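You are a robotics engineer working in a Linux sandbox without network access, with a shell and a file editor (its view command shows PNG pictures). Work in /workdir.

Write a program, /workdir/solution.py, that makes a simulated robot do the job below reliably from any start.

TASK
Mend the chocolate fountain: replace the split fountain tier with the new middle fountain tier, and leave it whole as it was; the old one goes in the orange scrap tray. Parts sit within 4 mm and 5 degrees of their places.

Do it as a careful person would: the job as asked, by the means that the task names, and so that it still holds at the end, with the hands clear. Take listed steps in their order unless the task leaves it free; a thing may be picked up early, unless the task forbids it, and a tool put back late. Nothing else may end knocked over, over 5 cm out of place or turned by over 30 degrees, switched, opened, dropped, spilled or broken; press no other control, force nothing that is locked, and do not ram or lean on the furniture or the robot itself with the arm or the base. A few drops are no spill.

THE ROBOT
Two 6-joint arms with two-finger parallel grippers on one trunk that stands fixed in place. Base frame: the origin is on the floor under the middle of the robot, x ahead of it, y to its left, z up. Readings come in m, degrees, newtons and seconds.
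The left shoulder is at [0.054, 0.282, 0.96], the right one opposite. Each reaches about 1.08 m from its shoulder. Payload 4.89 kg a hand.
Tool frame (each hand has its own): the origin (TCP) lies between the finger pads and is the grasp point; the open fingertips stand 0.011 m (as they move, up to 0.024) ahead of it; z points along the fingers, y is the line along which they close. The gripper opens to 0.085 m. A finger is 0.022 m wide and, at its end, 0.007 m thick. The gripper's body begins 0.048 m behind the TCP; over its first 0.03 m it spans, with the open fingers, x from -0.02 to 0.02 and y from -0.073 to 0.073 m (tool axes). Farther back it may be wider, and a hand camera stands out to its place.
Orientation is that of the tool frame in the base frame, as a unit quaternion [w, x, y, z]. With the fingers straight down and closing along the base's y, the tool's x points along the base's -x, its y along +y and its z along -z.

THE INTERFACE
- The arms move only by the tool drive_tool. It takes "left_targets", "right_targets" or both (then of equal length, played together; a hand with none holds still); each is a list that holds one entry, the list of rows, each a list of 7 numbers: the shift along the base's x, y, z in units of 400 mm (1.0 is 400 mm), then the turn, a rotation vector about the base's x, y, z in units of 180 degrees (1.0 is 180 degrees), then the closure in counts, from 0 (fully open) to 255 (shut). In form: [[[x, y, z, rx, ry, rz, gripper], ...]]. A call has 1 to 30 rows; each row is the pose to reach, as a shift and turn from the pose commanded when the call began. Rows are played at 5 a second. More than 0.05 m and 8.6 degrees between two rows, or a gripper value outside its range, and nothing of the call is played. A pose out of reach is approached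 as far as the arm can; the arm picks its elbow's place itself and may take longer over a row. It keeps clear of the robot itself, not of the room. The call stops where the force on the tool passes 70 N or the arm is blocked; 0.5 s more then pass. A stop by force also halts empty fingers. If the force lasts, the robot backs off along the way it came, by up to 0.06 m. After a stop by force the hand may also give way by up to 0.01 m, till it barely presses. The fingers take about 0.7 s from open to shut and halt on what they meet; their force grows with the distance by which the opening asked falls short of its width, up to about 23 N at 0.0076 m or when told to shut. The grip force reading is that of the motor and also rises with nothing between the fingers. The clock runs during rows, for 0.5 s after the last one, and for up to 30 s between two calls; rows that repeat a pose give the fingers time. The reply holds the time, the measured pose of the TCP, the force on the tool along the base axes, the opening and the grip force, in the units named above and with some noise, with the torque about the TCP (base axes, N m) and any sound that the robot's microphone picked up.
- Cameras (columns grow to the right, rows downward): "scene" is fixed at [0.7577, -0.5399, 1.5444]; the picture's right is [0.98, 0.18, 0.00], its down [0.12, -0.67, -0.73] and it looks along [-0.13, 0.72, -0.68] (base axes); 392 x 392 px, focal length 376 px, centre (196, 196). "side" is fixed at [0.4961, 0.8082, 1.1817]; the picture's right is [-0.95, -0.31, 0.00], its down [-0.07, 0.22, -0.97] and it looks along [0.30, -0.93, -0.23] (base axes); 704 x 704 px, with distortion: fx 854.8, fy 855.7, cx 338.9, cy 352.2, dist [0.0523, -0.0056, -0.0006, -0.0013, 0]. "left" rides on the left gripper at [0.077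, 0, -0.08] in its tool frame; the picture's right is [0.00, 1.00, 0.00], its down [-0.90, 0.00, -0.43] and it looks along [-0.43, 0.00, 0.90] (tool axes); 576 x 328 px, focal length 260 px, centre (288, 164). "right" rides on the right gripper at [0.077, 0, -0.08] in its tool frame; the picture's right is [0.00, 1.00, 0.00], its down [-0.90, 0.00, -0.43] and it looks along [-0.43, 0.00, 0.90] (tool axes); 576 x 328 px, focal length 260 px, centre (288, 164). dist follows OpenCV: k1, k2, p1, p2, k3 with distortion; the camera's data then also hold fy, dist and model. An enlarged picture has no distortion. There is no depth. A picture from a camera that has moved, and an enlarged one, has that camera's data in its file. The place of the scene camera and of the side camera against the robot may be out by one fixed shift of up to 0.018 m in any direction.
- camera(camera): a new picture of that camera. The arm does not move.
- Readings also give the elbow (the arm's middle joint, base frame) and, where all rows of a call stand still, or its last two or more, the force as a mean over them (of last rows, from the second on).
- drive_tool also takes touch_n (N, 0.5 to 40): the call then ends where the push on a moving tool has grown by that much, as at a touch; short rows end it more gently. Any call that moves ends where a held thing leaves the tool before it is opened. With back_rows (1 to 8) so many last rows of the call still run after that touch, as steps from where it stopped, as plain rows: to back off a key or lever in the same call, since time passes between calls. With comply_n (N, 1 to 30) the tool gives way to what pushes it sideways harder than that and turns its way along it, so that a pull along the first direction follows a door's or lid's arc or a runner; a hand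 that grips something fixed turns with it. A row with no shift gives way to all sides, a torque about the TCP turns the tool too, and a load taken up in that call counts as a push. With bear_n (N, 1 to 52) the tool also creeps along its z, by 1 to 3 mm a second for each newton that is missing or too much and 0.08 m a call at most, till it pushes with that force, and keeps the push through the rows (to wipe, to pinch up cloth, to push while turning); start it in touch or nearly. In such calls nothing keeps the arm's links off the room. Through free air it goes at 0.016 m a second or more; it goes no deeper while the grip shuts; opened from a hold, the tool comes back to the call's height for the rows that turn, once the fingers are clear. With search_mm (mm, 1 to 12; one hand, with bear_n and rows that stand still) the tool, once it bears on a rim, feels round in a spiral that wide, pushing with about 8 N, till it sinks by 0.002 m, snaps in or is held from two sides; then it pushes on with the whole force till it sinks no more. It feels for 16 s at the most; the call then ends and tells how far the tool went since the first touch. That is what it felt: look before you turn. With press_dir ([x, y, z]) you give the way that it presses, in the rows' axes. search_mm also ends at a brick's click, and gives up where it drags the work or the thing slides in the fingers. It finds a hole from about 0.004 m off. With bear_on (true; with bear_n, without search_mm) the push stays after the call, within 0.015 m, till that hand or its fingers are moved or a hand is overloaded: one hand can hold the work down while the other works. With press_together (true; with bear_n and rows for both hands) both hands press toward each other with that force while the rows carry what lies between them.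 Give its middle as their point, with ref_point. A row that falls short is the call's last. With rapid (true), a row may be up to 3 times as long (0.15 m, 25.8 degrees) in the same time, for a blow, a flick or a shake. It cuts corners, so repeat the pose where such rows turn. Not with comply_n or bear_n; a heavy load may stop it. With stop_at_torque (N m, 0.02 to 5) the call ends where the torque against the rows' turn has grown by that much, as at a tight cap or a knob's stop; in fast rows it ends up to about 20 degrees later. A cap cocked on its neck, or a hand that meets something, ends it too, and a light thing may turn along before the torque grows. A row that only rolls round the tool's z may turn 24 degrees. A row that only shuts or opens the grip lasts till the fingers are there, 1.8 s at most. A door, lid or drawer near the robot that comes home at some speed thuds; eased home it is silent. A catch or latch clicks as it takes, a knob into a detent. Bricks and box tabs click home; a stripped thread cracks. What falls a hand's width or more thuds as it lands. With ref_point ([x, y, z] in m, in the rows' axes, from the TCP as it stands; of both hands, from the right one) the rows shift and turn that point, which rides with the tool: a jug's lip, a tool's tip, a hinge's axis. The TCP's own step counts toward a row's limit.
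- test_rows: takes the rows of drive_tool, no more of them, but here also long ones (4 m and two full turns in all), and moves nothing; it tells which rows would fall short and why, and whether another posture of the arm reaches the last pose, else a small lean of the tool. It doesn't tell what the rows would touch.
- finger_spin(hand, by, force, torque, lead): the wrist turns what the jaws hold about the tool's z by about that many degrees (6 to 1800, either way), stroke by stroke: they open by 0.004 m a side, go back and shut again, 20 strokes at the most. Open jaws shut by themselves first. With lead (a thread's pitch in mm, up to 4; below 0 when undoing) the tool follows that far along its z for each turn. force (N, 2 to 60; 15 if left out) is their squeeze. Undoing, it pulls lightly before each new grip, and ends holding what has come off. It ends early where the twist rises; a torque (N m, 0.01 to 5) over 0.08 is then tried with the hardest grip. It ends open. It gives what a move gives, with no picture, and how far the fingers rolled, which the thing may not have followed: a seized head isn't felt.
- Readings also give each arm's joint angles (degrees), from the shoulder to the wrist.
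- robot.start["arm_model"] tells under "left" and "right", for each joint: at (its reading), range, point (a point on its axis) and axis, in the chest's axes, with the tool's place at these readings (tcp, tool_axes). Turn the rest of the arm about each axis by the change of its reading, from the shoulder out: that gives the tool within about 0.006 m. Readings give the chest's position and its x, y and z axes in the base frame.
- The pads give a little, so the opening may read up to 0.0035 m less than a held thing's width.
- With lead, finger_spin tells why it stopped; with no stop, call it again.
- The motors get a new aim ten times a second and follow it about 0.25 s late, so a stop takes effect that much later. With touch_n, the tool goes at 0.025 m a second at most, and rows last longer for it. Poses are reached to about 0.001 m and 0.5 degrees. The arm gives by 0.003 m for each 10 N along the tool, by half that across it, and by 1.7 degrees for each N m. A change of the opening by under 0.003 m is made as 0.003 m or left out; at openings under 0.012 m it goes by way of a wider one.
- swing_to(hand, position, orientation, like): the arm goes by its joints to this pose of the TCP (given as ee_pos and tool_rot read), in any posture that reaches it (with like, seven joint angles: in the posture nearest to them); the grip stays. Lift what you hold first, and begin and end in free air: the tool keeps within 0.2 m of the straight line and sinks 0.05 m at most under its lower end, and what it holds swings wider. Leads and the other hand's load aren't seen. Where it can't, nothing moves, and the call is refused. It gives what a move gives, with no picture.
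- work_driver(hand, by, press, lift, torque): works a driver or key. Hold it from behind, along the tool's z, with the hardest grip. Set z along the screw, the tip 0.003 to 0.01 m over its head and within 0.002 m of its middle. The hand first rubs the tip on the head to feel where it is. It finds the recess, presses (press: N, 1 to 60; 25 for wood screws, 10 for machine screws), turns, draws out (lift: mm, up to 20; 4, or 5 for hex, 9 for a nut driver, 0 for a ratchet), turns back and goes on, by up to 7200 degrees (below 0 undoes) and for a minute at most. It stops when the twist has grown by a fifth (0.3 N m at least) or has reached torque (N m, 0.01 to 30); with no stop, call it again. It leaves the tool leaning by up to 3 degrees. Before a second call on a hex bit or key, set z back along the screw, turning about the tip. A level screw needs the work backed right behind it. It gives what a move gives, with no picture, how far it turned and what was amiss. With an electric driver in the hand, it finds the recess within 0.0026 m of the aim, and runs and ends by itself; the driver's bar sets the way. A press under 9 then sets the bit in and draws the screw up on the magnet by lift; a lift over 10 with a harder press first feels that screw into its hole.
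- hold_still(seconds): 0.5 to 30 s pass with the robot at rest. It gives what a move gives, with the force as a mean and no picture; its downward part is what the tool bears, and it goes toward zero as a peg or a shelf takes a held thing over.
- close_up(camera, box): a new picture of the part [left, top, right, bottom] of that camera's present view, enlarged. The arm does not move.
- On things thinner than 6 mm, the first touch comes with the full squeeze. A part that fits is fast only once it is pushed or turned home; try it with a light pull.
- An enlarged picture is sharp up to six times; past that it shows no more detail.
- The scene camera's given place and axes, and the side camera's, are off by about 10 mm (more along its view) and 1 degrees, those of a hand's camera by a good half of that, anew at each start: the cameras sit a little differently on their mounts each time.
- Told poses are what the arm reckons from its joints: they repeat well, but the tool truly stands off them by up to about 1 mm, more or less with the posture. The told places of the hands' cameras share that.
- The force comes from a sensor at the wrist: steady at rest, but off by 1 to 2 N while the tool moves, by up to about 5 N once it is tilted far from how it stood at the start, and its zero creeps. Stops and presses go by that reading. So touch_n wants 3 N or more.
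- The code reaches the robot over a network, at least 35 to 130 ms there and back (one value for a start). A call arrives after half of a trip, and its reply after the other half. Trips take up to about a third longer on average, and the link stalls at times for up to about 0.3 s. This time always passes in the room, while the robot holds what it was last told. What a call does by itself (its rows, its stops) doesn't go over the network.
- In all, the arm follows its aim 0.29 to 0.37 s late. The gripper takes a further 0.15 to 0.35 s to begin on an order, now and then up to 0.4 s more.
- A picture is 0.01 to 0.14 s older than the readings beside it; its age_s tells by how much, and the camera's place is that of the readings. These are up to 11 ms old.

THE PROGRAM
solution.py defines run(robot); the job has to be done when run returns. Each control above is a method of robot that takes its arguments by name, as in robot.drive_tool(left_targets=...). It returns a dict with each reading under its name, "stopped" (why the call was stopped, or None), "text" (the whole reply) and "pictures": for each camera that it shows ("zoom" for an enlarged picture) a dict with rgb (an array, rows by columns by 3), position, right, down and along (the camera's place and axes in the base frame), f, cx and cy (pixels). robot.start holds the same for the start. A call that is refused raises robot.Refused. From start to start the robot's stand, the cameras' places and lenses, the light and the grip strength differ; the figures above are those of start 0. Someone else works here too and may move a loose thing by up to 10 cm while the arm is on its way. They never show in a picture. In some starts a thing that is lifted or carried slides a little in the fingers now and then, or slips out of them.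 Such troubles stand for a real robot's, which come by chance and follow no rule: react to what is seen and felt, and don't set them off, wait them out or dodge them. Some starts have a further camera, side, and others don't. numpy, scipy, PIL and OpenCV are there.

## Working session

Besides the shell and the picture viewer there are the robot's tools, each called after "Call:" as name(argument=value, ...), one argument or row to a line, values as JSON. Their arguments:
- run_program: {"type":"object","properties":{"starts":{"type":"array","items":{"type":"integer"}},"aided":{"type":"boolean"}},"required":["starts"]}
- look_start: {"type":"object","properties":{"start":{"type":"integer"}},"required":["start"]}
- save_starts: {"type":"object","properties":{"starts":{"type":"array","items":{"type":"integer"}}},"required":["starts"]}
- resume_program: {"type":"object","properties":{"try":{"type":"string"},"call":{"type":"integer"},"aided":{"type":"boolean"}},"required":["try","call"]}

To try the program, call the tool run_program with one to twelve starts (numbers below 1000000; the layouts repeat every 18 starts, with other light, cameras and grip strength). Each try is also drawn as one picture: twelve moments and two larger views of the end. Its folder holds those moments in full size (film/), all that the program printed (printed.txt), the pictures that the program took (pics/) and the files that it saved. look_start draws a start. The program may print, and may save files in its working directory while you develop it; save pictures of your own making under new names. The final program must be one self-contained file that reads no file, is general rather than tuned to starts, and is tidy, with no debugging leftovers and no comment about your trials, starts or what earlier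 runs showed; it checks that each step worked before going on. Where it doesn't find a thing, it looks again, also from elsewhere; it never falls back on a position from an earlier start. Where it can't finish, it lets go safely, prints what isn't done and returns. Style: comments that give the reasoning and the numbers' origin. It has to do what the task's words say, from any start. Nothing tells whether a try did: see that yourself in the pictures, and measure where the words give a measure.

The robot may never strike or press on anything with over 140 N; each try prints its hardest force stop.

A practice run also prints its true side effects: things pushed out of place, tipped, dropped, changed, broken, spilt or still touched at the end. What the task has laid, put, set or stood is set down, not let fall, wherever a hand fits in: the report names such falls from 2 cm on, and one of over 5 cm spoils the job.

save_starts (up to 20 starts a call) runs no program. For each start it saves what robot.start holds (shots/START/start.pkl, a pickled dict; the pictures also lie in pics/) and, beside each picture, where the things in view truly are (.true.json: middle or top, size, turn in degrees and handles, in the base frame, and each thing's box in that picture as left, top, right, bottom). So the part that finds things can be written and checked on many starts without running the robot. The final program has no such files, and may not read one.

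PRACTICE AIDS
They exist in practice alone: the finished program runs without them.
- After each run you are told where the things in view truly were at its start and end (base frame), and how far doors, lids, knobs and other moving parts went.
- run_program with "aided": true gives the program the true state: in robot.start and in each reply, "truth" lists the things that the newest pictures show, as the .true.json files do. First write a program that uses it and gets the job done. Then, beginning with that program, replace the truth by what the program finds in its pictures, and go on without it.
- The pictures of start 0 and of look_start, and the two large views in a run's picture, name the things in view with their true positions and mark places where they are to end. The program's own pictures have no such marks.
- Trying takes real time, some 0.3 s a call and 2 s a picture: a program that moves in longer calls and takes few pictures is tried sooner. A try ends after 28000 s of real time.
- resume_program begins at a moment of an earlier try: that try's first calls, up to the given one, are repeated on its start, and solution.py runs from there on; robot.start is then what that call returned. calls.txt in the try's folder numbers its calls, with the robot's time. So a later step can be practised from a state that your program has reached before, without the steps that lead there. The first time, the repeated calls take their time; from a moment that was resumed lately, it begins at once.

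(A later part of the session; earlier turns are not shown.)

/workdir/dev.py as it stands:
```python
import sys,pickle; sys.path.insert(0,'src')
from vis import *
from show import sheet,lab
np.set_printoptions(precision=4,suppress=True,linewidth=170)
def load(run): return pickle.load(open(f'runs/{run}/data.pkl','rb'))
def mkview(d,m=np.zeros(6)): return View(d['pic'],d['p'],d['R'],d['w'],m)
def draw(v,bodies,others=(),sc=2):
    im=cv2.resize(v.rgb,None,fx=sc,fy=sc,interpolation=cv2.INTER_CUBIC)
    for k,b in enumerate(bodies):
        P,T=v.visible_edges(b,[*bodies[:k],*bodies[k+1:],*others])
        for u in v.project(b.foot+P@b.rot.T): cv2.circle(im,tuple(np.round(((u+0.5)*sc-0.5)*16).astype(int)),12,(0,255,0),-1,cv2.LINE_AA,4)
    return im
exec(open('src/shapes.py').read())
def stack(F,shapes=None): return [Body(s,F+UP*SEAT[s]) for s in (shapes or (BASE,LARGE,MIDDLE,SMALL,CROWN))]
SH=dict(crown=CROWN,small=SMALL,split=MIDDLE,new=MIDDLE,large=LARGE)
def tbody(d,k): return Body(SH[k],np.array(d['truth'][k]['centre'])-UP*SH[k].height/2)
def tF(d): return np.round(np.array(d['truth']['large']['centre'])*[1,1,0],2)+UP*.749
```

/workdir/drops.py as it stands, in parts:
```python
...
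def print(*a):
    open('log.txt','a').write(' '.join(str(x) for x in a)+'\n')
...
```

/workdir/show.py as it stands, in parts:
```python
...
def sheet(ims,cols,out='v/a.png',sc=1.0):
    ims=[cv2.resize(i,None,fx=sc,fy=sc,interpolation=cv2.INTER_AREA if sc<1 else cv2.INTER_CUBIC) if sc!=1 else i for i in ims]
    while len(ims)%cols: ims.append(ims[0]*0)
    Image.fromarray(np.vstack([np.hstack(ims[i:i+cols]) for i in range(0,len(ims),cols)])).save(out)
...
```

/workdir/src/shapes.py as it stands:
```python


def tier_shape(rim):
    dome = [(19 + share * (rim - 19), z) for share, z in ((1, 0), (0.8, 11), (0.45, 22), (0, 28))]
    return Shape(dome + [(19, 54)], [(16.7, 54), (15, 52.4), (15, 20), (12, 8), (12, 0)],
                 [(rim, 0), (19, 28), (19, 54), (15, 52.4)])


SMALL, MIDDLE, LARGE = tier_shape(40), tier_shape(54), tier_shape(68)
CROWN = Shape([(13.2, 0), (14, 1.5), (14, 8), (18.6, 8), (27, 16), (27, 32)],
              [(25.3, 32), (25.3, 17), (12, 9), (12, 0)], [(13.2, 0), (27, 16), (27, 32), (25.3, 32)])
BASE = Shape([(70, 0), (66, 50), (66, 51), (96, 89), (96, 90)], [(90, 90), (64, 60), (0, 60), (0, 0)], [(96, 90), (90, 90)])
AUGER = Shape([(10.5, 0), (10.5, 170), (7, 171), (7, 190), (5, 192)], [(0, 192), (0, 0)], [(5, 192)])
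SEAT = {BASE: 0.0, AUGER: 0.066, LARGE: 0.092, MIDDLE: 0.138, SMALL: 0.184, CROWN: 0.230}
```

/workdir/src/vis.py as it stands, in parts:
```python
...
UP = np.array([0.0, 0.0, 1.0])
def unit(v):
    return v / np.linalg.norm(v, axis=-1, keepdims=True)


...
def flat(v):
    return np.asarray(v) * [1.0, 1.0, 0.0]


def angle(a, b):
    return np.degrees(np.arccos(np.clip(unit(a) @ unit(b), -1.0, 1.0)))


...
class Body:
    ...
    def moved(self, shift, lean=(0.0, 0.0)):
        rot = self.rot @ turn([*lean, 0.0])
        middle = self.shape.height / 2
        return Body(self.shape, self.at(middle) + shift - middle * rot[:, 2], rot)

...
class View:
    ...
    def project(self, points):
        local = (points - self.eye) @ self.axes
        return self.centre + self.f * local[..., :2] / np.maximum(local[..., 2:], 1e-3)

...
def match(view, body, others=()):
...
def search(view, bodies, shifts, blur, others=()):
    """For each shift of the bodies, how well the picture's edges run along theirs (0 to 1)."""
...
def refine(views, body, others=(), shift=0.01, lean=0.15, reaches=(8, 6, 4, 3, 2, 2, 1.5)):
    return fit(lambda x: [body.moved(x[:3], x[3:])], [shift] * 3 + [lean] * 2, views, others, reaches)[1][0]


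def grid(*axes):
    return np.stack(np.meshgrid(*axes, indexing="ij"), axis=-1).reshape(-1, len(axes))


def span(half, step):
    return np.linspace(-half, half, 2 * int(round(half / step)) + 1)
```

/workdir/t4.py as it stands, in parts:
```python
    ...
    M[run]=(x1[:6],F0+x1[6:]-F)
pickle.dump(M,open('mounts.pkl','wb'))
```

```bash
cd /workdir && cat collect.py && cat show.py mont.py && cat drops.py && ls runs shots && python3 -c "
import pickle
s=pickle.load(open('shots/0/start.pkl','rb'))
print(s.keys()); import json; print(json.dumps(s['arm_model'])[:3000]); print(s['text'][:2000])"; nproc; free -g
```

```text
import numpy as np, pickle
from scipy.spatial.transform import Rotation as Rot
np.set_printoptions(precision=4,suppress=True,linewidth=160)
DOWN=np.array([[-1,0,0],[0,1,0],[0,0,-1.]])
def att(tilt,az=0,roll=0):
    return (Rot.from_euler('z',az,degrees=True)*Rot.from_euler('y',-tilt,degrees=True)).as_matrix()@DOWN@Rot.from_euler('z',roll,degrees=True).as_matrix()
def proj(p,X):
    d=np.array(X)-p['position']; z=d@p['along']
    return np.array([p['cx']+p['f']*(d@p['right'])/z, p['cy']+p['f']*(d@p['down'])/z])
class Arm:
    def __init__(s,robot,h):
        s.robot=robot; s.h=h; s.r=robot.start; s.g=0 if s.r[h+'_width']>0.08 else 255
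    @property
    def p(s): return np.array(s.r[s.h+'_ee_pos'])
    @property
    def R(s):
        q=s.r[s.h+'_tool_rot']; return Rot.from_quat([q[1],q[2],q[3],q[0]]).as_matrix()
    def rep(s,tag=''):
        r=s.r;h=s.h
        print(tag,'t',r['time'],'p',s.p,'F',r[h+'_force'],'M',r[h+'_moment'],'w',r[h+'_width'],r[h+'_gripper_force'],'stop',r['stopped'],'pics',list(r.get('pictures',{})),'J',r[h+'_joint angles'])
        extra=[l for l in r['text'].split('\n') if not l.startswith(('left_','right_','time','chest'))]
        if extra: print('   ',extra)
    def move(s,p=None,R=None,g=None,step=0.04,hold=0,tag='',**kw):
        p=s.p if p is None else np.array(p,float); R=s.R if R is None else R
        if g is not None: s.g=g
        while True:
            d=p-s.p; w=Rot.from_matrix(R@s.R.T).as_rotvec(degrees=True)
            n=max(1,int(np.ceil(max(np.linalg.norm(d)/step,np.linalg.norm(w)/8))))
            m=min(n,30-hold)
            rows=[[*(d*k/n/0.4),*(w*k/n/180),s.g] for k in range(1,m+1)]
            if m==n: rows+=[rows[-1]]*hold
            s.r=getattr(s.robot,'drive_tool')(**{s.h+'_targets':[[[float(v) for v in r] for r in rows]]},**kw)
            if m==n or s.r['stopped']: break
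        s.rep(tag)
        return s.r
    def grip(s,g,tag='grip'):
        s.g=g
        s.r=s.robot.drive_tool(**{s.h+'_targets':[[[0,0,0,0,0,0,g]]*3]}); s.rep(tag)
    def pic(s): 
        r=s.robot.camera(camera=s.h); return r['pictures'][s.h]
def zoom(robot,cam,pic,X,half):
    u=proj(pic,X); z=(np.array(X)-pic['position'])@pic['along']; h=half*pic['f']/z
    H,W=pic['rgb'].shape[:2]
    r=robot.close_up(camera=cam,box=[max(0,int(u[0]-h)),max(0,int(u[1]-h)),min(W,int(u[0]+h)),min(H,int(u[1]+h))])
    return r['pictures']['zoom']
def truth(r):
    for t in r.get('truth',[]): print('     T',{k:v for k,v in t.items() if k in('name','centre','yaw','tilt','top')})
def print(*a):
    open('log.txt','a').write(' '.join(str(x) for x in a)+'\n')
Z=np.array([0,0,1.])
NAMES=dict(crown='fountain crown',small='small fountain tier',split='split fountain tier',new='middle fountain tier',auger='fountain auger',tray='orange scrap tray',large='large fountain tier')
def run(robot):
    L=Arm(robot,'left'); Rr=Arm(robot,'right')
    last={}; data=[]
    def T(r):
        d={t['name']:t for t in r['truth']}
        for k,n in NAMES.items():
            if n in d: last[k]=d[n]
    def C(k): return np.array(last[k].get('centre',last[k].get('top')))
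    def shot(tag,X=None,half=None):
        L.move(hold=1)
        r=robot.camera(camera='left'); T(r); p=r['pictures']['left']
        data.append(dict(tag=tag,pic=p,p=L.p,R=L.R,w=L.r['left_width'],truth=dict(last),J=L.r['left_joint angles']))
        if X is not None:
            z=zoom(robot,'left',p,X,half); data.append(dict(data[-1],pic=z,tag=tag+'_z'))
    L.rep=lambda tag='':None
    T(robot.start); F=C('large')*[1,1,0]
    Rr.move([0.40,-0.42,1.22])
    L.move([0.60,0.25,1.22],att(18)); shot('survey')
    M=F+Z*0.93
    for tilt,az,roll,d in ((25,-8,0,0.22),(25,-8,70,0.22),(25,-8,-70,0.22),(55,25,0,0.2),(55,-35,0,0.2)):
        R=att(tilt,az,roll); L.move(M-R[:,2]*d,R); shot('cal',M,0.11)
    def pick(k,tilt,top,az=-8):
        R=att(tilt,az); zt=R[:,2]
        g=C(k)+Z*top-zt*0.003
        L.move([*L.p[:2],1.10],None)
        if C(k)[2]<0.85:
            Ro=att(10,az); L.move([*(C(k)-Ro[:,2]*0.2)[:2],1.10],Ro); L.move(C(k)-Ro[:,2]*0.2+Z*0.02,Ro); shot('over_'+k,C(k),0.07)
        else: L.move([*(g-zt*0.07)[:2],1.10],R)
        L.move(g-zt*0.07,R); shot('pre_'+k,C(k),0.06)
        g=C(k)+Z*top-zt*0.003
        L.move(g-zt*0.07,R)
        L.move(g,R,step=0.02); shot('at_'+k)
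        L.grip(255); shot('grip_'+k)
        L.move([*L.p[:2],1.09],R,step=0.03); shot('lift_'+k)
    def place(k,c,R=None,look=False):
        R=L.R if R is None else R
        if L.r['left_width']<0.02: raise StopIteration
        off=R@L.R.T@(C(k)-L.p)
        L.move([*(c-off)[:2],1.09],R); shot('carried_'+k)
        if L.r['left_width']<0.02: raise StopIteration
        off=C(k)-L.p
        if look:
            L.move([*(c-off)[:2],1.075 if k!='crown' else 1.06],R,hold=1); shot('aligned_'+k)
            L.move(c-off-Z*0.003,R,step=0.005,touch_n=4)
        else:
            L.move(c-off+Z*0.02,R); shot('low_'+k)
            if L.r['left_width']<0.02: raise StopIteration
            L.move(c-off-Z*0.003,R,step=0.004,touch_n=3)
        L.grip(0); shot('open_'+k)
        L.move(L.p-R[:,2]*0.07,R); shot('back_'+k,c,0.06)
    try:
        seat={k:C(k) for k in ('crown','small','split')}
        pick('crown',30,0.015); place('crown',F+[-0.05,0.21,0.765])
        pick('small',45,0.024); place('small',F+[-0.03,0.34,0.776])
        pick('split',45,0.024)
        t=C('tray'); az=np.degrees(np.arctan2(t[1]-0.42,t[0]-0.06))+7
        place('split',t+Z*0.027,att(45,az))
        pick('new',45,0.024); place('new',seat['split'],look=True)
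        pick('small',45,0.024); place('small',seat['small'],look=True)
        pick('crown',30,0.015); place('crown',seat['crown'],look=True)
    except StopIteration: print('LOST')
    pickle.dump(data,open('data.pkl','wb'))
import pickle,sys,numpy as np,cv2
from PIL import Image
def sheet(ims,cols,out='v/a.png',sc=1.0):
    ims=[cv2.resize(i,None,fx=sc,fy=sc,interpolation=cv2.INTER_AREA if sc<1 else cv2.INTER_CUBIC) if sc!=1 else i for i in ims]
    while len(ims)%cols: ims.append(ims[0]*0)
    Image.fromarray(np.vstack([np.hstack(ims[i:i+cols]) for i in range(0,len(ims),cols)])).save(out)
def lab(im,t):
    im=np.ascontiguousarray(im).copy(); cv2.putText(im,t,(4,16),0,0.55,(255,255,0),1); return im
if __name__=='__main__':
    D=pickle.load(open(sys.argv[1],'rb')); idx=[int(i) for i in sys.argv[2:]]
    if not idx: print(' '.join(f"{i}:{d['tag']}" for i,d in enumerate(D)))
    else: sheet([lab(D[i]['pic']['rgb'],f"{i} {D[i]['tag']}") for i in idx],3)
import sys,glob
from PIL import Image, ImageDraw
def mont(fs,out,W=1800,h=None):
    ims=[Image.open(f).convert('RGB') for f in fs]
    if h: ims=[i.resize((int(i.width*h/i.height),h),Image.LANCZOS) for i in ims]
    x=y=rh=0; pos=[]
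    for i in ims:
        if x+i.width>W: x=0;y+=rh;rh=0
        pos.append((x,y)); x+=i.width; rh=max(rh,i.height)
    M=Image.new('RGB',(max(p[0]+i.width for p,i in zip(pos,ims)),y+rh)); d=ImageDraw.Draw(M)
    for f,i,p in zip(fs,ims,pos):
        M.paste(i,p); d.text((p[0]+3,p[1]+3),f.split('/')[-1][:-4],fill=(255,255,0))
    M.save(out)
if __name__=='__main__':
    h=int(sys.argv[1]); mont(sys.argv[2:],'v/a.png',h=h or None)
import numpy as np, pickle
from scipy.spatial.transform import Rotation as Rot
np.set_printoptions(precision=4,suppress=True,linewidth=160)
DOWN=np.array([[-1,0,0],[0,1,0],[0,0,-1.]])
def att(tilt,az=0,roll=0):
    return (Rot.from_euler('z',az,degrees=True)*Rot.from_euler('y',-tilt,degrees=True)).as_matrix()@DOWN@Rot.from_euler('z',roll,degrees=True).as_matrix()
def proj(p,X):
    d=np.array(X)-p['position']; z=d@p['along']
    return np.array([p['cx']+p['f']*(d@p['right'])/z, p['cy']+p['f']*(d@p['down'])/z])
class Arm:
    def __init__(s,robot,h):
        s.robot=robot; s.h=h; s.r=robot.start; s.g=0 if s.r[h+'_width']>0.08 else 255
    @property
    def p(s): return np.array(s.r[s.h+'_ee_pos'])
    @property
    def R(s):
        q=s.r[s.h+'_tool_rot']; return Rot.from_quat([q[1],q[2],q[3],q[0]]).as_matrix()
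    def rep(s,tag=''):
        r=s.r;h=s.h
        print(tag,'t',r['time'],'p',s.p,'F',r[h+'_force'],'M',r[h+'_moment'],'w',r[h+'_width'],r[h+'_gripper_force'],'stop',r['stopped'],'pics',list(r.get('pictures',{})),'J',r[h+'_joint angles'])
        extra=[l for l in r['text'].split('\n') if not l.startswith(('left_','right_','time','chest'))]
        if extra: print('   ',extra)
    def move(s,p=None,R=None,g=None,step=0.04,hold=0,tag='',**kw):
        p=s.p if p is None else np.array(p,float); R=s.R if R is None else R
        if g is not None: s.g=g
        while True:
            d=p-s.p; w=Rot.from_matrix(R@s.R.T).as_rotvec(degrees=True)
            n=max(1,int(np.ceil(max(np.linalg.norm(d)/step,np.linalg.norm(w)/8))))
            m=min(n,30-hold)
            rows=[[*(d*k/n/0.4),*(w*k/n/180),s.g] for k in range(1,m+1)]
            if m==n: rows+=[rows[-1]]*hold
            s.r=getattr(s.robot,'drive_tool')(**{s.h+'_targets':[[[float(v) for v in r] for r in rows]]},**kw)
            if m==n or s.r['stopped']: break
        s.rep(tag)
        return s.r
    def grip(s,g,tag='grip'):
        s.g=g
        s.r=s.robot.drive_tool(**{s.h+'_targets':[[[0,0,0,0,0,0,g]]*3]}); s.rep(tag)
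    def pic(s): 
        r=s.robot.camera(camera=s.h); return r['pictures'][s.h]
def zoom(robot,cam,pic,X,half):
    u=proj(pic,X); z=(np.array(X)-pic['position'])@pic['along']; h=half*pic['f']/z
    H,W=pic['rgb'].shape[:2]
    r=robot.close_up(camera=cam,box=[max(0,int(u[0]-h)),max(0,int(u[1]-h)),min(W,int(u[0]+h)),min(H,int(u[1]+h))])
    return r['pictures']['zoom']
def truth(r):
    for t in r.get('truth',[]): print('     T',{k:v for k,v in t.items() if k in('name','centre','yaw','tilt','top')})
def print(*a):
    open('log.txt','a').write(' '.join(str(x) for x in a)+'\n')
Z=np.array([0,0,1.])
NAMES=dict(crown='fountain crown',small='small fountain tier',split='split fountain tier',new='middle fountain tier',auger='fountain auger',tray='orange scrap tray',large='large fountain tier')
def run(robot):
    L=Arm(robot,'left'); Rr=Arm(robot,'right')
    rng=np.random.default_rng(int(L.p[0]*1e4+L.p[1]*1e7))
    last={}; data=[]
    def T(r):
        d={t['name']:t for t in r['truth']}
        for k,n in NAMES.items():
            if n in d: last[k]=d[n]
    def C(k): return np.array(last[k].get('centre',last[k].get('top')))
    def shot(tag):
        L.move(hold=1)
        r=robot.camera(camera='left'); T(r); p=r['pictures']['left']
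        data.append(dict(tag=tag,pic=p,p=L.p,R=L.R,w=L.r['left_width'],truth=dict(last),J=L.r['left_joint angles']))
    L.rep=Rr.rep=lambda tag='':None
    T(robot.start); F=C('large')*[1,1,0]
    Rr.move([0.40,-0.42,1.22])
    for k,tilt,top,h in (('crown',30,.015,.031),('small',45,.024,.051),('split',45,.024,.051)):
        R=att(tilt,-8); zt=R[:,2]; g=C(k)+Z*top-zt*0.003
        L.move(g-zt*0.09+Z*0.05,R); L.move(g-zt*0.06,R); L.move(g,R,step=0.02); L.grip(255)
        L.move([*L.p[:2],1.017+h],R,step=0.03)
        sg=-1 if k=='split' else 1
        back=rng.random()<0.5; n=int(rng.integers(0,4)); 
        if back: L.move(L.p+[0,sg*0.16,0],R)
        if L.r['left_width']<0.02: print('real slip',k)
        d=sg*(-1 if back else 1); off=rng.uniform(0.3,1)
        ys=[min(0.16,0.04*(i+off)) for i in range(5)]+[0.16]*2
        L.r=robot.drive_tool(left_targets=[[[0,d*y/0.4,0,0,0,0,255 if i<n else 0] for i,y in enumerate(ys)]]); L.g=0
        robot.hold_still(seconds=2)
        L.move(F+[-0.2,0,1.16],att(12,-8)); shot('drop_'+k)
        T(robot.camera(camera='scene'))
        c=C(k); print(k,'in ' if back else 'out',n,round(off,1),'at',np.round((c-F-Z*.749)*1e3),'r',round(np.linalg.norm((c-F)[:2])*1e3),'tilt',last[k]['tilt'],'auger',last['auger']['tilt'])
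        if np.linalg.norm((c-F)[:2])<0.05: break
    pickle.dump(data,open('data.pkl','wb'))
runs:
002_start0
003_start0
004_start1
005_start10
005_start11
005_start2
005_start3
005_start4
005_start5
005_start6
005_start7
005_start8
005_start9
006_start0
006_start1
006_start2
006_start3
006_start4
006_start6
007_start0
007_start1
007_start11
007_start12
007_start13
007_start14
007_start2
007_start3
007_start4
007_start5
007_start6
007_start8

shots:
0
1
10
11
12
13
14
15
16
17
2
3
4
5
6
7
8
9
dict_keys(['stopped', 'text', 'time', 'left_ee_pos', 'left_tool_rot', 'left_force', 'left_moment', 'left_width', 'left_gripper_force', 'left_joint angles', 'left_elbow', 'right_ee_pos', 'right_tool_rot', 'right_force', 'right_moment', 'right_width', 'right_gripper_force', 'right_joint angles', 'right_elbow', 'chest position', 'chest axes', 'pictures', 'arm_model'])
{"left": {"at": [2.59, -5.39, 0.0, 80.45, 75.13, 90.02, 2.51], "range": [[-170.0, 170.0], [-95.0, 112.0], [0.0, 0.0], [2.0, 164.0], [-66.0, 273.0], [-170.0, 170.0], [-175.0, 175.0]], "point": [[0.06, 0.42, 0.0], [0.0538, 0.2821, 0.0], [0.0538, 0.2821, 0.0], [0.0198, 0.4148, 0.4231], [0.3982, 0.3977, 0.5242], [0.3924, 0.2709, 0.5242], [0.4924, 0.2664, 0.4243]], "axis": [[0.0, 0.0, -1.0], [0.0451, 0.999, 0.0], [0.0, 0.0, 0.0], [0.0451, 0.999, 0.0], [-0.0451, -0.999, 0.0], [0.999, -0.0451, 0.0012], [-0.0012, -0.0003, 1.0]], "slides": [false, false, false, false, false, false, false], "tcp": [0.4926, 0.2664, 0.2823], "tool_axes": [[-1.0, 0.0013, -0.0012], [0.0013, 1.0, 0.0003], [0.0012, 0.0003, -1.0]]}, "right": {"at": [26.55, 4.98, 0.0, 78.16, 83.12, 90.0, 26.71], "range": [[-170.0, 170.0], [-95.0, 112.0], [0.0, 0.0], [2.0, 164.0], [-66.0, 273.0], [-170.0, 170.0], [-175.0, 175.0]], "point": [[0.06, -0.42, 0.0], [-0.0017, -0.2966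, 0.0], [-0.0017, -0.2966, 0.0], [0.0899, -0.3973, 0.4234], [0.438, -0.2233, 0.4702], [0.3812, -0.1097, 0.4702], [0.4707, -0.065, 0.3702]], "axis": [[0.0, 0.0, 1.0], [-0.447, 0.8945, 0.0], [0.0, 0.0, 0.0], [-0.447, 0.8945, 0.0], [0.447, -0.8945, 0.0], [-0.8945, -0.447, 0.0003], [-0.0003, -0.0001, -1.0]], "slides": [false, false, false, false, false, false, false], "tcp": [0.4706, -0.065, 0.2282], "tool_axes": [[-1.0, 0.0028, 0.0003], [0.0028, 1.0, -0.0001], [-0.0003, -0.0001, -1.0]]}}
time: 0.0
left_ee_pos: [0.4926, 0.2665, 1.2423]
left_tool_rot: [0.001, 0.001, 1.0, 0.0]
left_force: [0.0, 0.0, 0.0]
left_moment: [0.0, 0.0, 0.0]
left_width: 0.0852
left_gripper_force: 0.1
left_joint angles: [2.6, -5.4, 0.0, 80.4, 75.1, 90.0, 2.5]
left_elbow: [0.0198, 0.4151, 1.383]
right_ee_pos: [0.4708, -0.0651, 1.1882]
right_tool_rot: [0.0, 0.002, 1.0, 0.0]
right_force: [0.0, 0.0, 0.0]
right_moment: [0.0, 0.0, 0.0]
right_width: 0.0852
right_gripper_force: 0.1
right_joint angles: [26.6, 5.0, 0.0, 78.2, 83.1, 90.0, 26.7]
right_elbow: [0.0898, -0.3969, 1.3829]
chest position: [-0.0001, -0.0001, 0.9601]
chest axes: [[1.0, 0.0, 0.0], [0.0, 1.0, 0.0], [0.0, 0.0, 1.0]]
2
               total        used        free      shared  buff/cache   available
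Mem:               3           0           3           0           0           3
Swap:              0           0           0
```

View /workdir/start0/pics/000_scene.png

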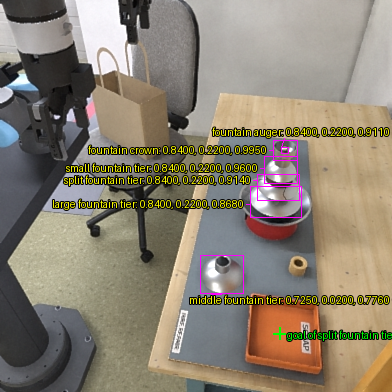

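View /workdir/start0/pics/000_side.png

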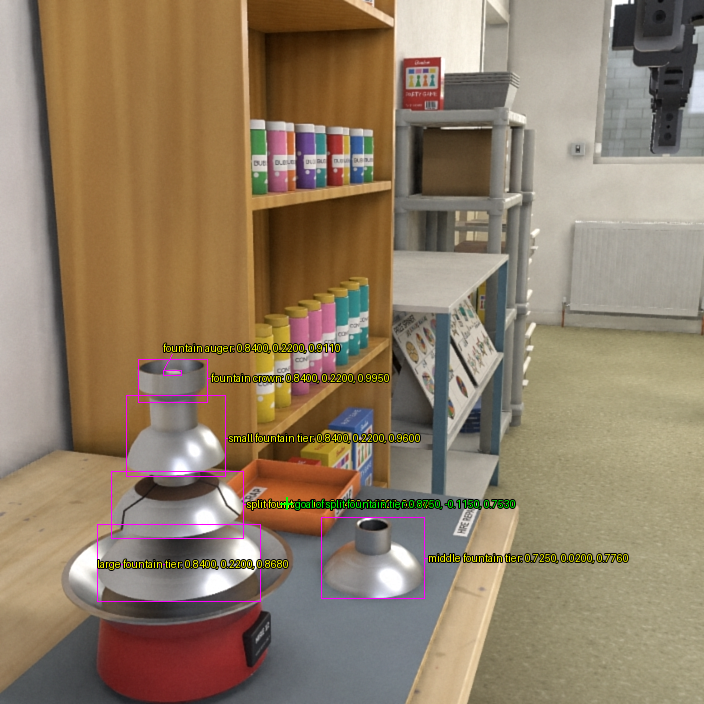

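```bash
cd /workdir && python3 show.py runs/006_start1/data.pkl && python3 show.py runs/006_start1/data.pkl 0 11 12 13 15 16 && cat runs/006_start1/printed.txt | tail -20
```

```text
0:survey 1:cal 2:cal_z 3:cal 4:cal_z 5:cal 6:cal_z 7:cal 8:cal_z 9:cal 10:cal_z 11:pre_crown 12:pre_crown_z 13:at_crown 14:grip_crown 15:lift_crown 16:carried_crown 17:low_crown 18:open_crown 19:back_crown 20:back_crown_z 21:pre_small 22:pre_small_z 23:at_small 24:grip_small 25:lift_small 26:carried_small 27:low_small 28:open_small 29:back_small 30:back_small_z 31:pre_split 32:pre_split_z 33:at_split 34:grip_split 35:lift_split 36:carried_split 37:low_split 38:open_split 39:back_split 40:back_split_z 41:over_new 42:over_new_z 43:pre_new 44:pre_new_z 45:at_new 46:grip_new 47:lift_new 48:carried_new 49:aligned_new 50:open_new 51:back_new 52:back_new_z 53:over_small 54:over_small_z 55:pre_small 56:pre_small_z 57:at_small 58:grip_small 59:lift_small 60:carried_small 61:aligned_small 62:open_small 63:back_small 64:back_small_z 65:over_crown 66:over_crown_z 67:pre_crown 68:pre_crown_z 69:at_crown 70:grip_crown 71:lift_crown 72:carried_crown 73:aligned_crown 74:open_crown 75:back_crown 76:back_crown_z
```

View /workdir/v/a.png

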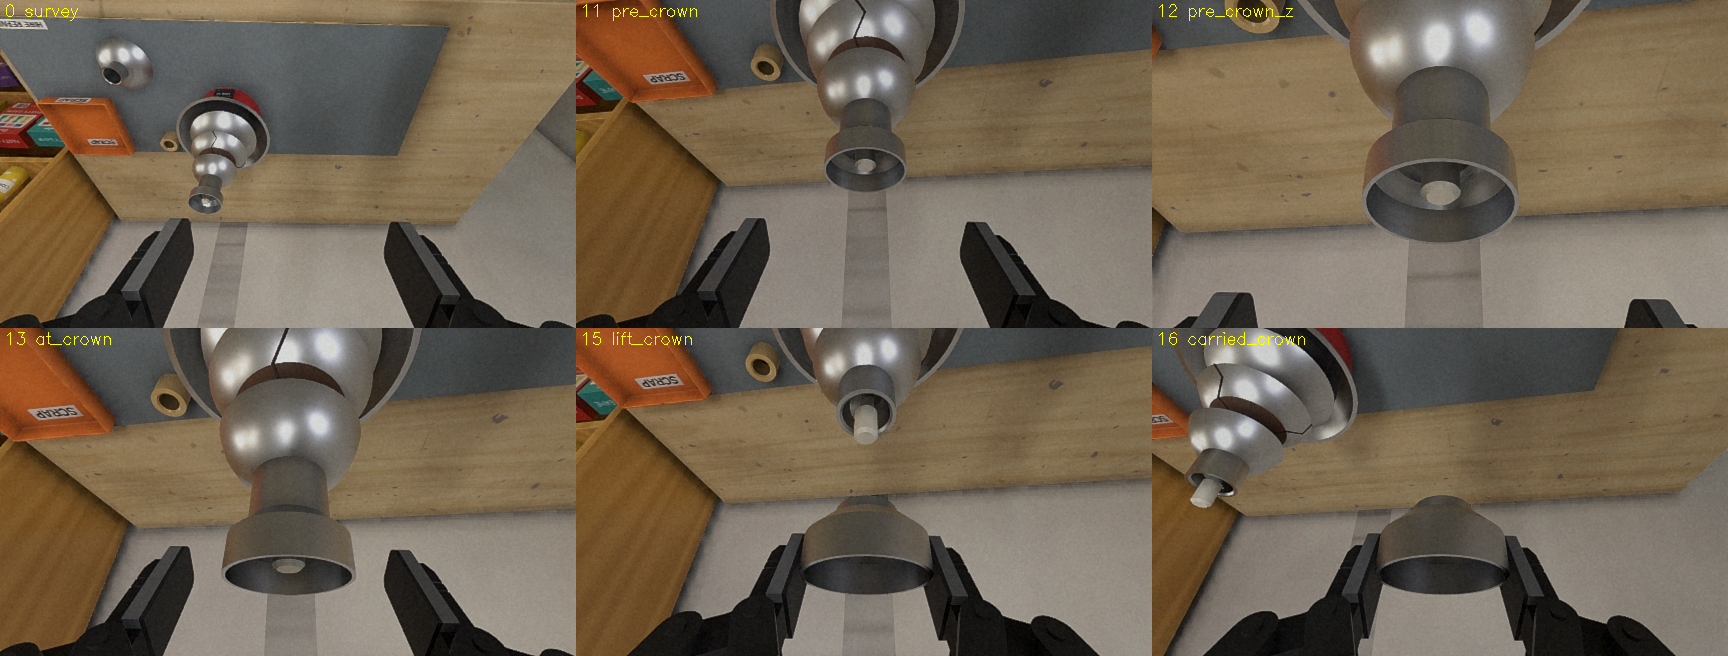

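```bash
cd /workdir && cat > t5.py <<'EOF'
from dev import *
import time
M=pickle.load(open('mounts.pkl','rb'))
rng=np.random.default_rng(0)
for run in M:
    D=load(run); m,dF=M[run]; F=tF(D[0])+dF
    v=mkview(D[0],m); t0=time.time()
    sh=grid(np.arange(-.3,.3,.004),np.arange(-.55,.55,.004),[0])+F
    out=''
    for k in ('new','small','crown'):
        sc=search(v,[Body(SH[k],np.zeros(3))],sh,1.2); i=sc.argmax(); far=np.linalg.norm(sh-sh[i],axis=1)>.05
        out+=f' | {k} {sc[i]:.2f} {sc[far].max():.2f} {((sh[i]-tbody(D[0],"new").foot)*1e3).round()}'
    print(run,out,round(time.time()-t0,1))
    out=''
    for d in D:
        t,_,k=d['tag'].partition('_')
        if t in('pre','at','low','aligned') and k in SH:
            v=mkview(d,m); b=tbody(d,k); b=b.moved(dF)
            oth=[Body(BASE,F)]+[tbody(d,j).moved(dF) for j in SH if j!=k]
            E=[];S=[]
            for n in range(4):
                g=b.moved(unit(rng.normal(size=3))*0.004,rng.normal(size=2)*0.04)
                r=refine([v],g,oth); E.append([*((r.foot-b.foot)*1e3),angle(r.axis,UP)]); S.append(match(v,r,oth))
            E=np.array(E); out+=f"{d['tag']} {np.median(E,0).round(1)} sd{np.ptp(E,axis=0).max():.1f} m{min(S):.2f}; "
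    if run in('006_start1','006_start4'): print(out.replace('  ',' '))
EOF
python3 t5.py; python3 show.py runs/006_start1/data.pkl 35 47 49 50 61 73
```

```text
006_start0  | new 0.74 0.49 [-1.  1.  1.] | small 0.54 0.53 [163.  53.   1.] | crown 0.67 0.63 [255. 197.   1.] 0.8
006_start1  | new 0.69 0.50 [-2.  1.  1.] | small 0.55 0.47 [-2. -3.  1.] | crown 0.64 0.58 [258. 149.   1.] 0.8
pre_crown [ 1.  0.1 -0.4 0.4] sd0.0 m0.84; at_crown [ 0.3 -0. -0.3 0. ] sd0.0 m0.83; low_crown [-0.4 -0.8 1.3 3.3] sd6.3 m0.26; pre_small [ 0.4 0.1 -0.4 0.1] sd0.0 m0.76; at_small [ 0.  0.1 -0.2 0.1] sd4.2 m0.22; low_small [ 1. -0.4 -0.3 0.9] sd0.0 m0.83; pre_split [ 0.2 0.1 -0.4 0.2] sd0.0 m0.76; at_split [ 0.2 0. -0.2 0.2] sd0.0 m0.82; low_split [-0.  0.2 0.4 0.4] sd3.2 m0.47; pre_new [ 0.4 0.1 -0.  0.2] sd2.6 m0.58; at_new [ 0.4 0. -0.1 0.1] sd0.0 m0.84; aligned_new [ 0.5 0.1 -0.6 0.1] sd2.2 m0.38; pre_small [ 0.8 0.1 -0.6 0.3] sd1.7 m0.70; at_small [ 0.5 0.3 -0.1 0.1] sd0.0 m0.85; aligned_small [-0.2 0.3 -0.5 0.1] sd0.0 m0.82; pre_crown [ 0.5 -0.1 -0.2 0.2] sd0.0 m0.89; at_crown [ 0.3 -0.5 -0.3 0.2] sd4.1 m0.55; aligned_crown [ 0.1 0.2 -0.5 0.6] sd0.0 m0.78; 
006_start2  | new 0.72 0.45 [1. 3. 0.] | small 0.58 0.51 [ 5. -1.  0.] | crown 0.64 0.64 [113. 191.   0.] 0.7
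006_start3  | new 0.70 0.46 [-0.  1.  0.] | small 0.51 0.51 [164.  53.   0.] | crown 0.63 0.62 [260. 197.   0.] 0.7
006_start4  | new 0.73 0.45 [-1.  1.  0.] | small 0.47 0.47 [-1. -3.  0.] | crown 0.63 0.61 [259. 149.   0.] 0.7
pre_crown [ 0.8 -0.3 -0.3 0.4] sd0.0 m0.84; at_crown [ 0.3 -0.2 -0.3 0.1] sd0.0 m0.84; low_crown [-0.1 0.5 0.3 0.9] sd0.0 m0.73; pre_small [ 0.3 0.1 -0.4 0.2] sd0.0 m0.73; at_small [-0.1 0. -0.2 0.1] sd5.6 m0.36; low_small [ 0.1 -0.2 0.1 1.3] sd4.3 m0.41; pre_split [-0.1 0. -0.2 0.1] sd0.0 m0.73; at_split [ 0.1 -0. -0.2 0.1] sd0.5 m0.70; low_split [-0.2 -0.2 0.2 0.4] sd0.0 m0.89; pre_new [0.2 0.1 0.2 0.4] sd0.0 m0.84; at_new [0.1 0.3 0. 0.1] sd0.0 m0.87; aligned_new [-0. -0.1 0.4 0.1] sd0.0 m0.83; pre_small [ 0.8 -0.7 -0.2 0.2] sd0.0 m0.81; at_small [ 0.2 -0.6 0.1 0.2] sd0.0 m0.86; aligned_small [-0.4 0.3 -0.5 0.2] sd0.0 m0.85; pre_crown [-0.3 0.3 0.1 0. ] sd0.0 m0.90; at_crown [-0.3 0.5 0.1 0.1] sd5.0 m0.32; aligned_crown [ 0.2 0.1 -0.2 0.1] sd0.2 m0.77; 
006_start6  | new 0.71 0.50 [3. 2. 0.] | small 0.59 0.54 [3. 2. 0.] | crown 0.66 0.63 [255. 174.   0.] 0.7
```

View /workdir/v/a.png

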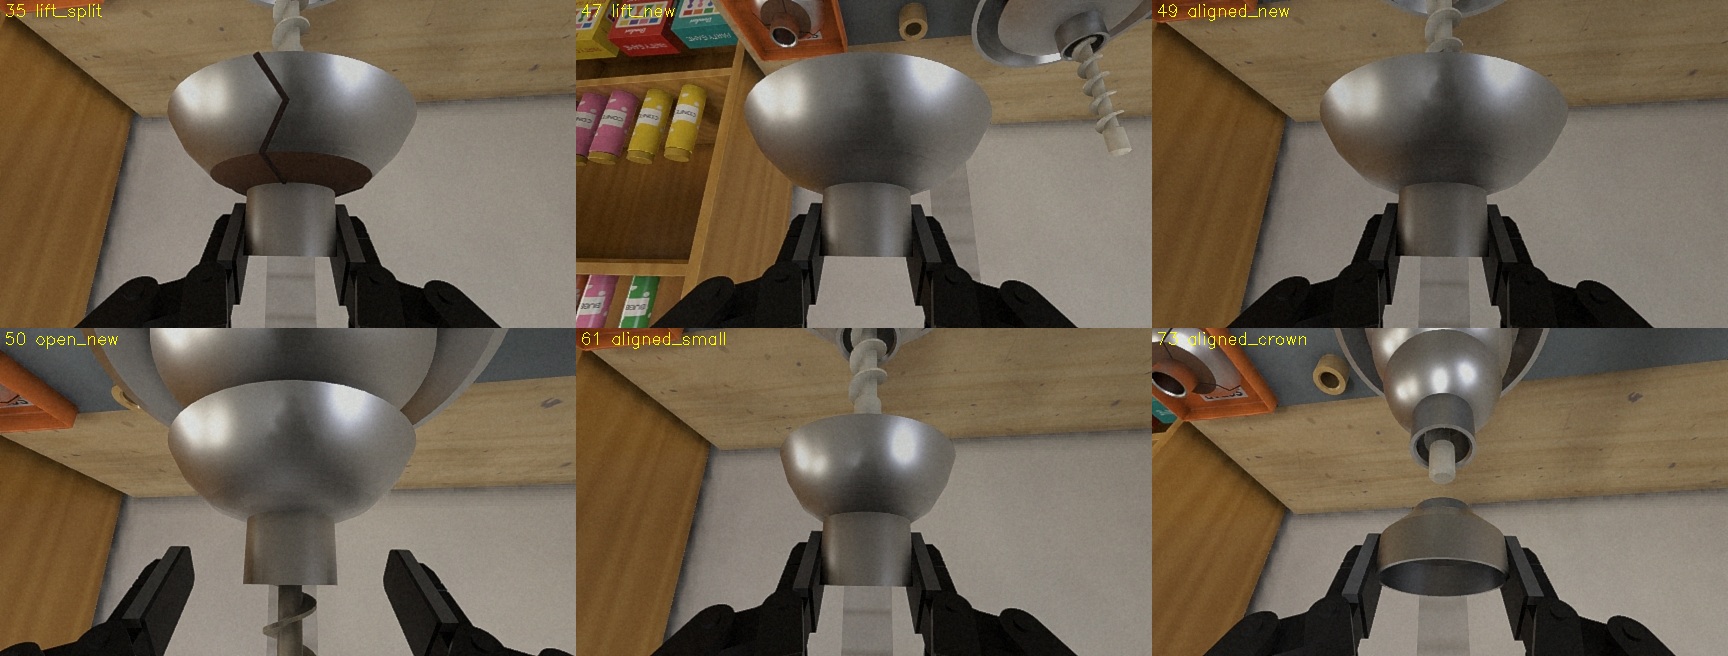

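```bash
cd /workdir && python3 show.py runs/006_start1/data.pkl 36 37 39 41 27 29
```

```text
(no output)
```

View /workdir/v/a.png

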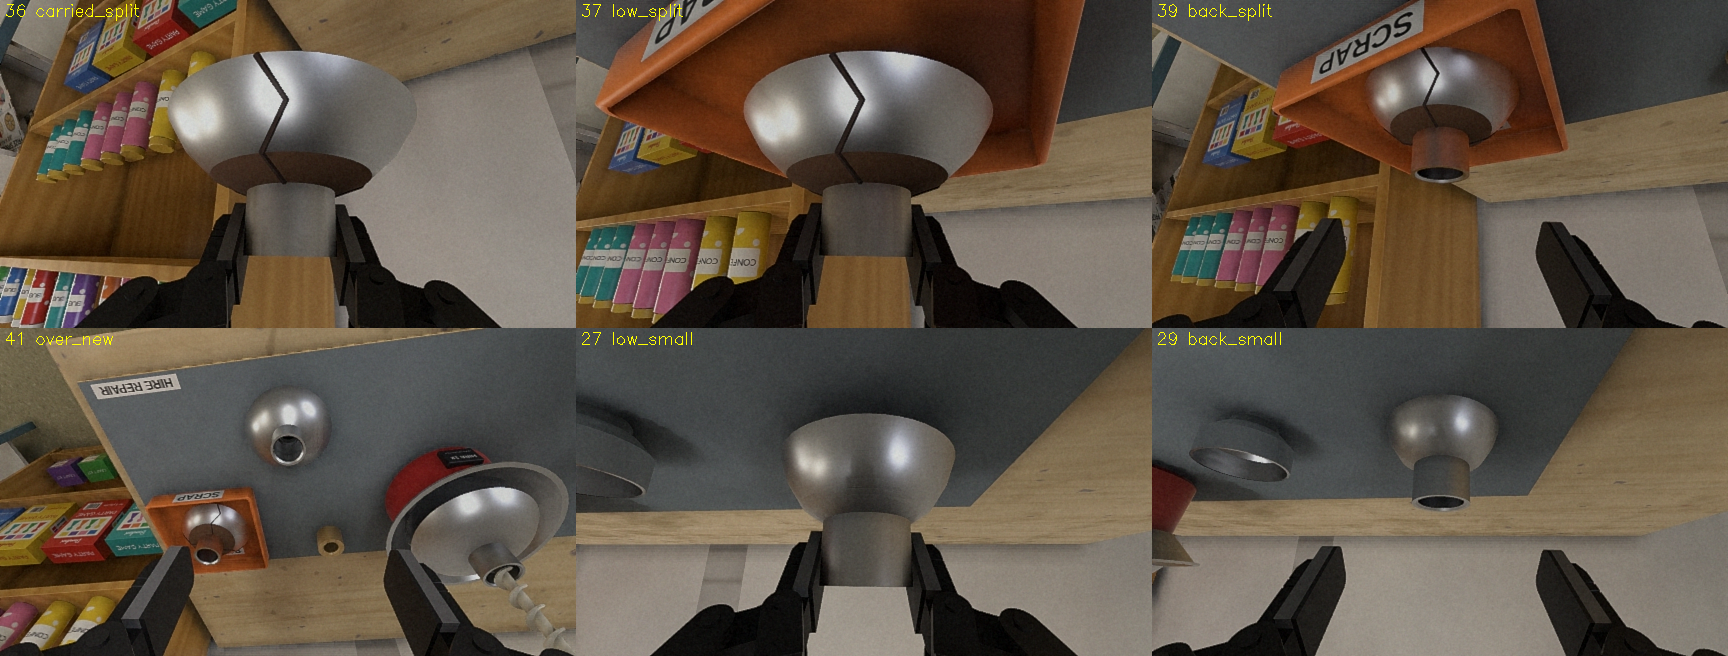

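```bash
cd /workdir && cat > t6.py <<'EOF'
from dev import *
import time
def q2R(q): return Rotation.from_quat([*q[1:],q[0]]).as_matrix()
ims=[]
for s in range(18):
    S=pickle.load(open(f'shots/{s}/start.pkl','rb')); F=np.array([.84,[.22,.12,.17][s%3],.749]); out=f'{s}'
    for side in('left','right'):
        v=View(S['pictures'][side],np.array(S[side+'_ee_pos']),q2R(S[side+'_tool_rot']),S[side+'_width'],np.zeros(6))
        r,g,b=np.moveaxis(v.rgb.astype(float),2,0)
        red=((r>2.2*g)&(r>2*b)&(g<b+0.15*r)&(r>40)).astype(np.uint8)
        sh=grid(np.arange(.5,1.1,.005),np.arange(-.6,.7,.005),np.arange(.6,.95,.02))
        u=v.project(sh+unit(flat(v.eye-sh))*0.07+UP*0.005); ok=np.all((u>=0)&(u<v.size-1),1); sh=sh[ok]; u=u[ok].astype(int)
        red=cv2.dilate(red,np.ones((13,21))); sh=sh[red[u[:,1],u[:,0]]>0]
        t0=time.time(); sc=search(v,stack(np.zeros(3)),sh,1.5); i=sc.argmax(); far=np.linalg.norm(flat(sh-sh[i]),axis=1)>.1
        out+=f' | {sc[i]:.2f} {sc[far].max() if far.any() else 0:.2f} {((sh[i]-F)*1e3).round()} {time.time()-t0:.0f}s'
    def col(P):
        u=v.project(P).astype(int); return np.median(v.rgb[u[:,1],u[:,0]].astype(float),0)
    t=col(F+[.035,-.335,0]+grid(span(.05,.01),span(.05,.01),[0])); m=col(F+[-.04,-.19,0]+grid(span(.01,.003),span(.03,.01),[0])); w=col(F+[.2,-.25,0]+grid(span(.03,.01),span(.05,.01),[0])); sf=col(F+[.3,-.52,0]+grid([0],span(.02,.01),span(.05,.01)))
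    out+=f' tray {t[0]:.0f} {t[1]/t[0]:.2f} {t[2]/t[0]:.2f} mat {m[0]:.0f} {m[1]/m[0]:.2f} {m[2]/m[0]:.2f} wood {w[1]/w[0]:.2f} {w[2]/w[0]:.2f} shelf {sf[1]/sf[0]:.2f} {sf[2]/sf[0]:.2f}'
    print(out.replace('  ',' '))
EOF
python3 t6.py
```

```text
Traceback (most recent call last):
  File "/workdir/t6.py", line 18, in <module>
    t=col(F+[.035,-.335,0]+grid(span(.05,.01),span(.05,.01),[0])); m=col(F+[-.04,-.19,0]+grid(span(.01,.003),span(.03,.01),[0])); w=col(F+[.2,-.25,0]+grid(span(.03,.01),span(.05,.01),[0])); sf=col(F+[.3,-.52,0]+grid([0],span(.02,.01),span(.05,.01)))
                                                                                                                                                                                                 ~~~^^^^^^^^^^^^^^^^^^^^^^^^^^^^^^^^^^^^^^^^^^^^^^^^^^^^^
  File "/workdir/t6.py", line 17, in col
    u=v.project(P).astype(int); return np.median(v.rgb[u[:,1],u[:,0]].astype(float),0)
                                                 ~~~~~^^^^^^^^^^^^^^^
IndexError: index 328 is out of bounds for axis 0 with size 328
```

```bash
cd /workdir && sed -i 's/u=v.project(P).astype(int); return/u=np.clip(v.project(P),0,v.size-1).astype(int); return/' t6.py && python3 t6.py; python3 mont.py 0 start0/pics/000_left.png start0/pics/000_right.png
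```

```text
0 | 0.77 0.44 [15. -5. -9.] 1s | 0.21 0.20 [-100. -515. -29.] 1s tray 215 0.55 0.28 mat 134 1.08 1.13 wood 0.87 0.69 shelf 0.75 0.41
1 | 0.71 0.39 [-10. -10. 11.] 1s | 0.44 0.35 [15. 5. -9.] 1s tray 223 0.51 0.24 mat 123 0.99 1.00 wood 0.81 0.60 shelf 0.70 0.37
2 | 0.70 0.38 [35. 0. -9.] 1s | 0.28 0.26 [ -5. -515. -149.] 1s tray 224 0.54 0.26 mat 135 1.03 1.03 wood 0.86 0.65 shelf 0.75 0.40
3 | 0.74 0.43 [-5. 0. 11.] 1s | 0.31 0.30 [ -65. -525. -49.] 1s tray 255 0.65 0.36 mat 182 1.03 1.04 wood 0.89 0.67 shelf 0.76 0.40
4 | 0.68 0.41 [10. -5. -9.] 1s | 0.31 0.31 [ 170.  70. -149.] 1s tray 237 0.54 0.29 mat 145 1.05 1.14 wood 0.86 0.72 shelf 0.73 0.39
5 | 0.50 0.31 [-5. 0. 11.] 1s | 0.25 0.21 [ 35. -545. -109.] 1s tray 168 0.54 0.26 mat 98 1.09 1.12 wood 0.87 0.67 shelf 0.71 0.38
6 | 0.41 0.28 [-5. 0. -9.] 1s | 0.29 0.20 [  0. -515. -149.] 1s tray 199 0.57 0.30 mat 118 1.11 1.19 wood 0.91 0.74 shelf 0.74 0.40
7 | 0.66 0.36 [ 5. -10. -9.] 1s | 0.26 0.21 [ 30. -510. -109.] 1s tray 245 0.55 0.28 mat 144 0.99 0.98 wood 0.82 0.62 shelf 0.71 0.36
8 | 0.52 0.36 [ -5. -10. 11.] 1s | 0.24 0.22 [15. 10. -9.] 1s tray 178 0.58 0.31 mat 110 1.16 1.30 wood 0.95 0.80 shelf 0.78 0.41
9 | 0.70 0.39 [ 0. -5. -9.] 1s | 0.29 0.26 [ 35. -535. -129.] 1s tray 195 0.56 0.27 mat 112 1.12 1.16 wood 0.90 0.71 shelf 0.76 0.38
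10 | 0.65 0.35 [15. -5. -9.] 1s | 0.27 0.23 [ 40. -505. -129.] 1s tray 254 0.61 0.34 mat 155 1.08 1.17 wood 0.90 0.74 shelf 0.77 0.49
11 | 0.78 0.40 [ 5. 5. -9.] 1s | 0.35 0.33 [ 30. -550. -109.] 1s tray 179 0.54 0.26 mat 107 1.04 1.02 wood 0.85 0.63 shelf 0.73 0.36
12 | 0.46 0.36 [ 0. 5. 11.] 1s | 0.17 0.16 [-205. -465.  91.] 1s tray 215 0.54 0.26 mat 135 1.06 1.07 wood 0.86 0.65 shelf 0.74 0.35
13 | 0.45 0.39 [ 5. 0. 11.] 1s | 0.23 0.23 [ 25. -520. -129.] 1s tray 198 0.52 0.25 mat 120 1.02 1.03 wood 0.84 0.63 shelf 0.70 0.36
14 | 0.36 0.25 [ 0. 5. -9.] 1s | 0.28 0.20 [ 10. -510. -149.] 1s tray 211 0.55 0.28 mat 122 1.07 1.11 wood 0.88 0.68 shelf 0.76 0.42
15 | 0.76 0.39 [10. -5. -9.] 1s | 0.31 0.31 [ -15. -515. -89.] 1s tray 225 0.56 0.28 mat 141 1.08 1.14 wood 0.88 0.70 shelf 0.74 0.39
16 | 0.66 0.33 [15. -5. -9.] 1s | 0.27 0.21 [ 30. -480. -89.] 1s tray 211 0.51 0.24 mat 114 0.98 0.97 wood 0.82 0.61 shelf 0.64 0.26
17 | 0.67 0.43 [10. 0. -9.] 1s | 0.30 0.25 [  0. -520. -149.] 1s tray 208 0.56 0.27 mat 126 1.03 1.04 wood 0.85 0.65 shelf 0.70 0.33
```

View /workdir/v/a.png

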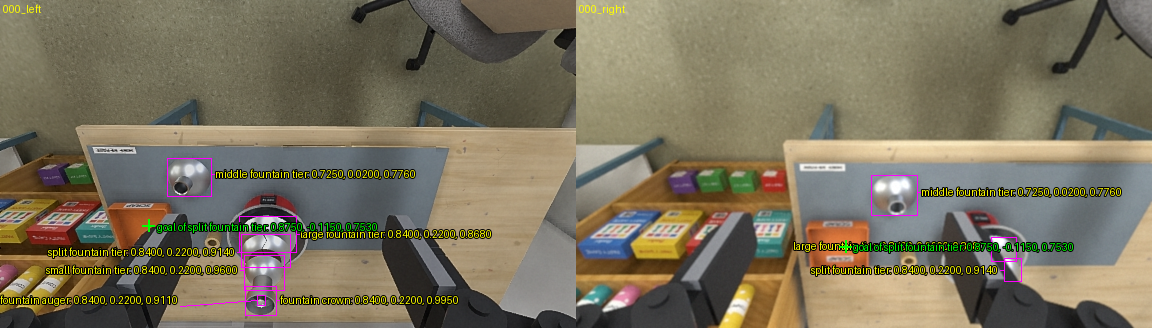

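```bash
cd /workdir && python3 - <<'EOF'
import json,glob
t=json.load(open(glob.glob('shots/0/pics/*scene.true.json')[0]))
for x in (t if isinstance(t,list) else t.get('things',t)): print({k:v for k,v in x.items() if k!='box'} if isinstance(x,dict) else x)
EOF
cat > t7.py <<'EOF'
from dev import *
M=pickle.load(open('mounts.pkl','rb'))
D=load('006_start1'); m,dF=M['006_start1']; F=tF(D[0])+dF
# rectified views: tray at two levels, the stand, and the auger knob
def rect(v,c,half,z,px=0.0006):
    g=grid(span(half,px),span(half,px),[0])+[c[0],c[1],z]; n=len(span(half,px))
    u=v.project(g).reshape(n,n,2).astype(np.float32); im=cv2.remap(v.rgb,u,None,cv2.INTER_LINEAR)
    for k in range(-9,10): 
        p=int(n//2+k*0.01/px); im[p,n//2-3:n//2+4]=(0,255,0); im[n//2-3:n//2+4,p]=(0,255,0)
    return im
t=np.array(D[0]['truth']['tray'].get('centre',D[0]['truth']['tray'].get('top'))); print(D[0]['truth']['tray'])
ims=[rect(mkview(D[i],m),t,.1,z) for i in (41,39) for z in (.749,.777)]
sheet(ims,4)
EOF
python3 t7.py
```

```text
{'name': 'large fountain tier', 'centre': [0.84, 0.22, 0.868], 'size': [0.136, 0.136, 0.054], 'yaw': -90.0, 'tilt': 0, 'foot_top_z': [0.841, 0.895]}
{'name': 'middle fountain tier', 'centre': [0.725, 0.02, 0.776], 'size': [0.108, 0.108, 0.054], 'yaw': -90.0, 'tilt': 0, 'foot_top_z': [0.749, 0.803]}
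{'name': 'small fountain tier', 'centre': [0.84, 0.22, 0.96], 'size': [0.08, 0.08, 0.054], 'yaw': -90.0, 'tilt': 0, 'foot_top_z': [0.933, 0.987]}
{'name': 'fountain auger', 'centre': [0.84, 0.22, 0.911], 'size': [0.021, 0.021, 0.192], 'yaw': -90.0, 'tilt': 0, 'foot_top_z': [0.815, 1.007]}
{'name': 'fountain crown', 'centre': [0.84, 0.22, 0.995], 'size': [0.054, 0.051, 0.032], 'yaw': -90.0, 'tilt': 0, 'foot_top_z': [0.979, 1.011]}
{'name': 'split fountain tier', 'centre': [0.84, 0.22, 0.914], 'size': [0.108, 0.108, 0.054], 'yaw': -90.0, 'tilt': 0, 'foot_top_z': [0.887, 0.941]}
{'name': 'orange scrap tray', 'top': [0.875, -0.115, 0.753], 'size': [0.14, 0.14], 'yaw': -90.0}
{'name': 'orange scrap tray', 'top': [0.875, -0.215, 0.753], 'size': [0.14, 0.14], 'yaw': -90.0}
```

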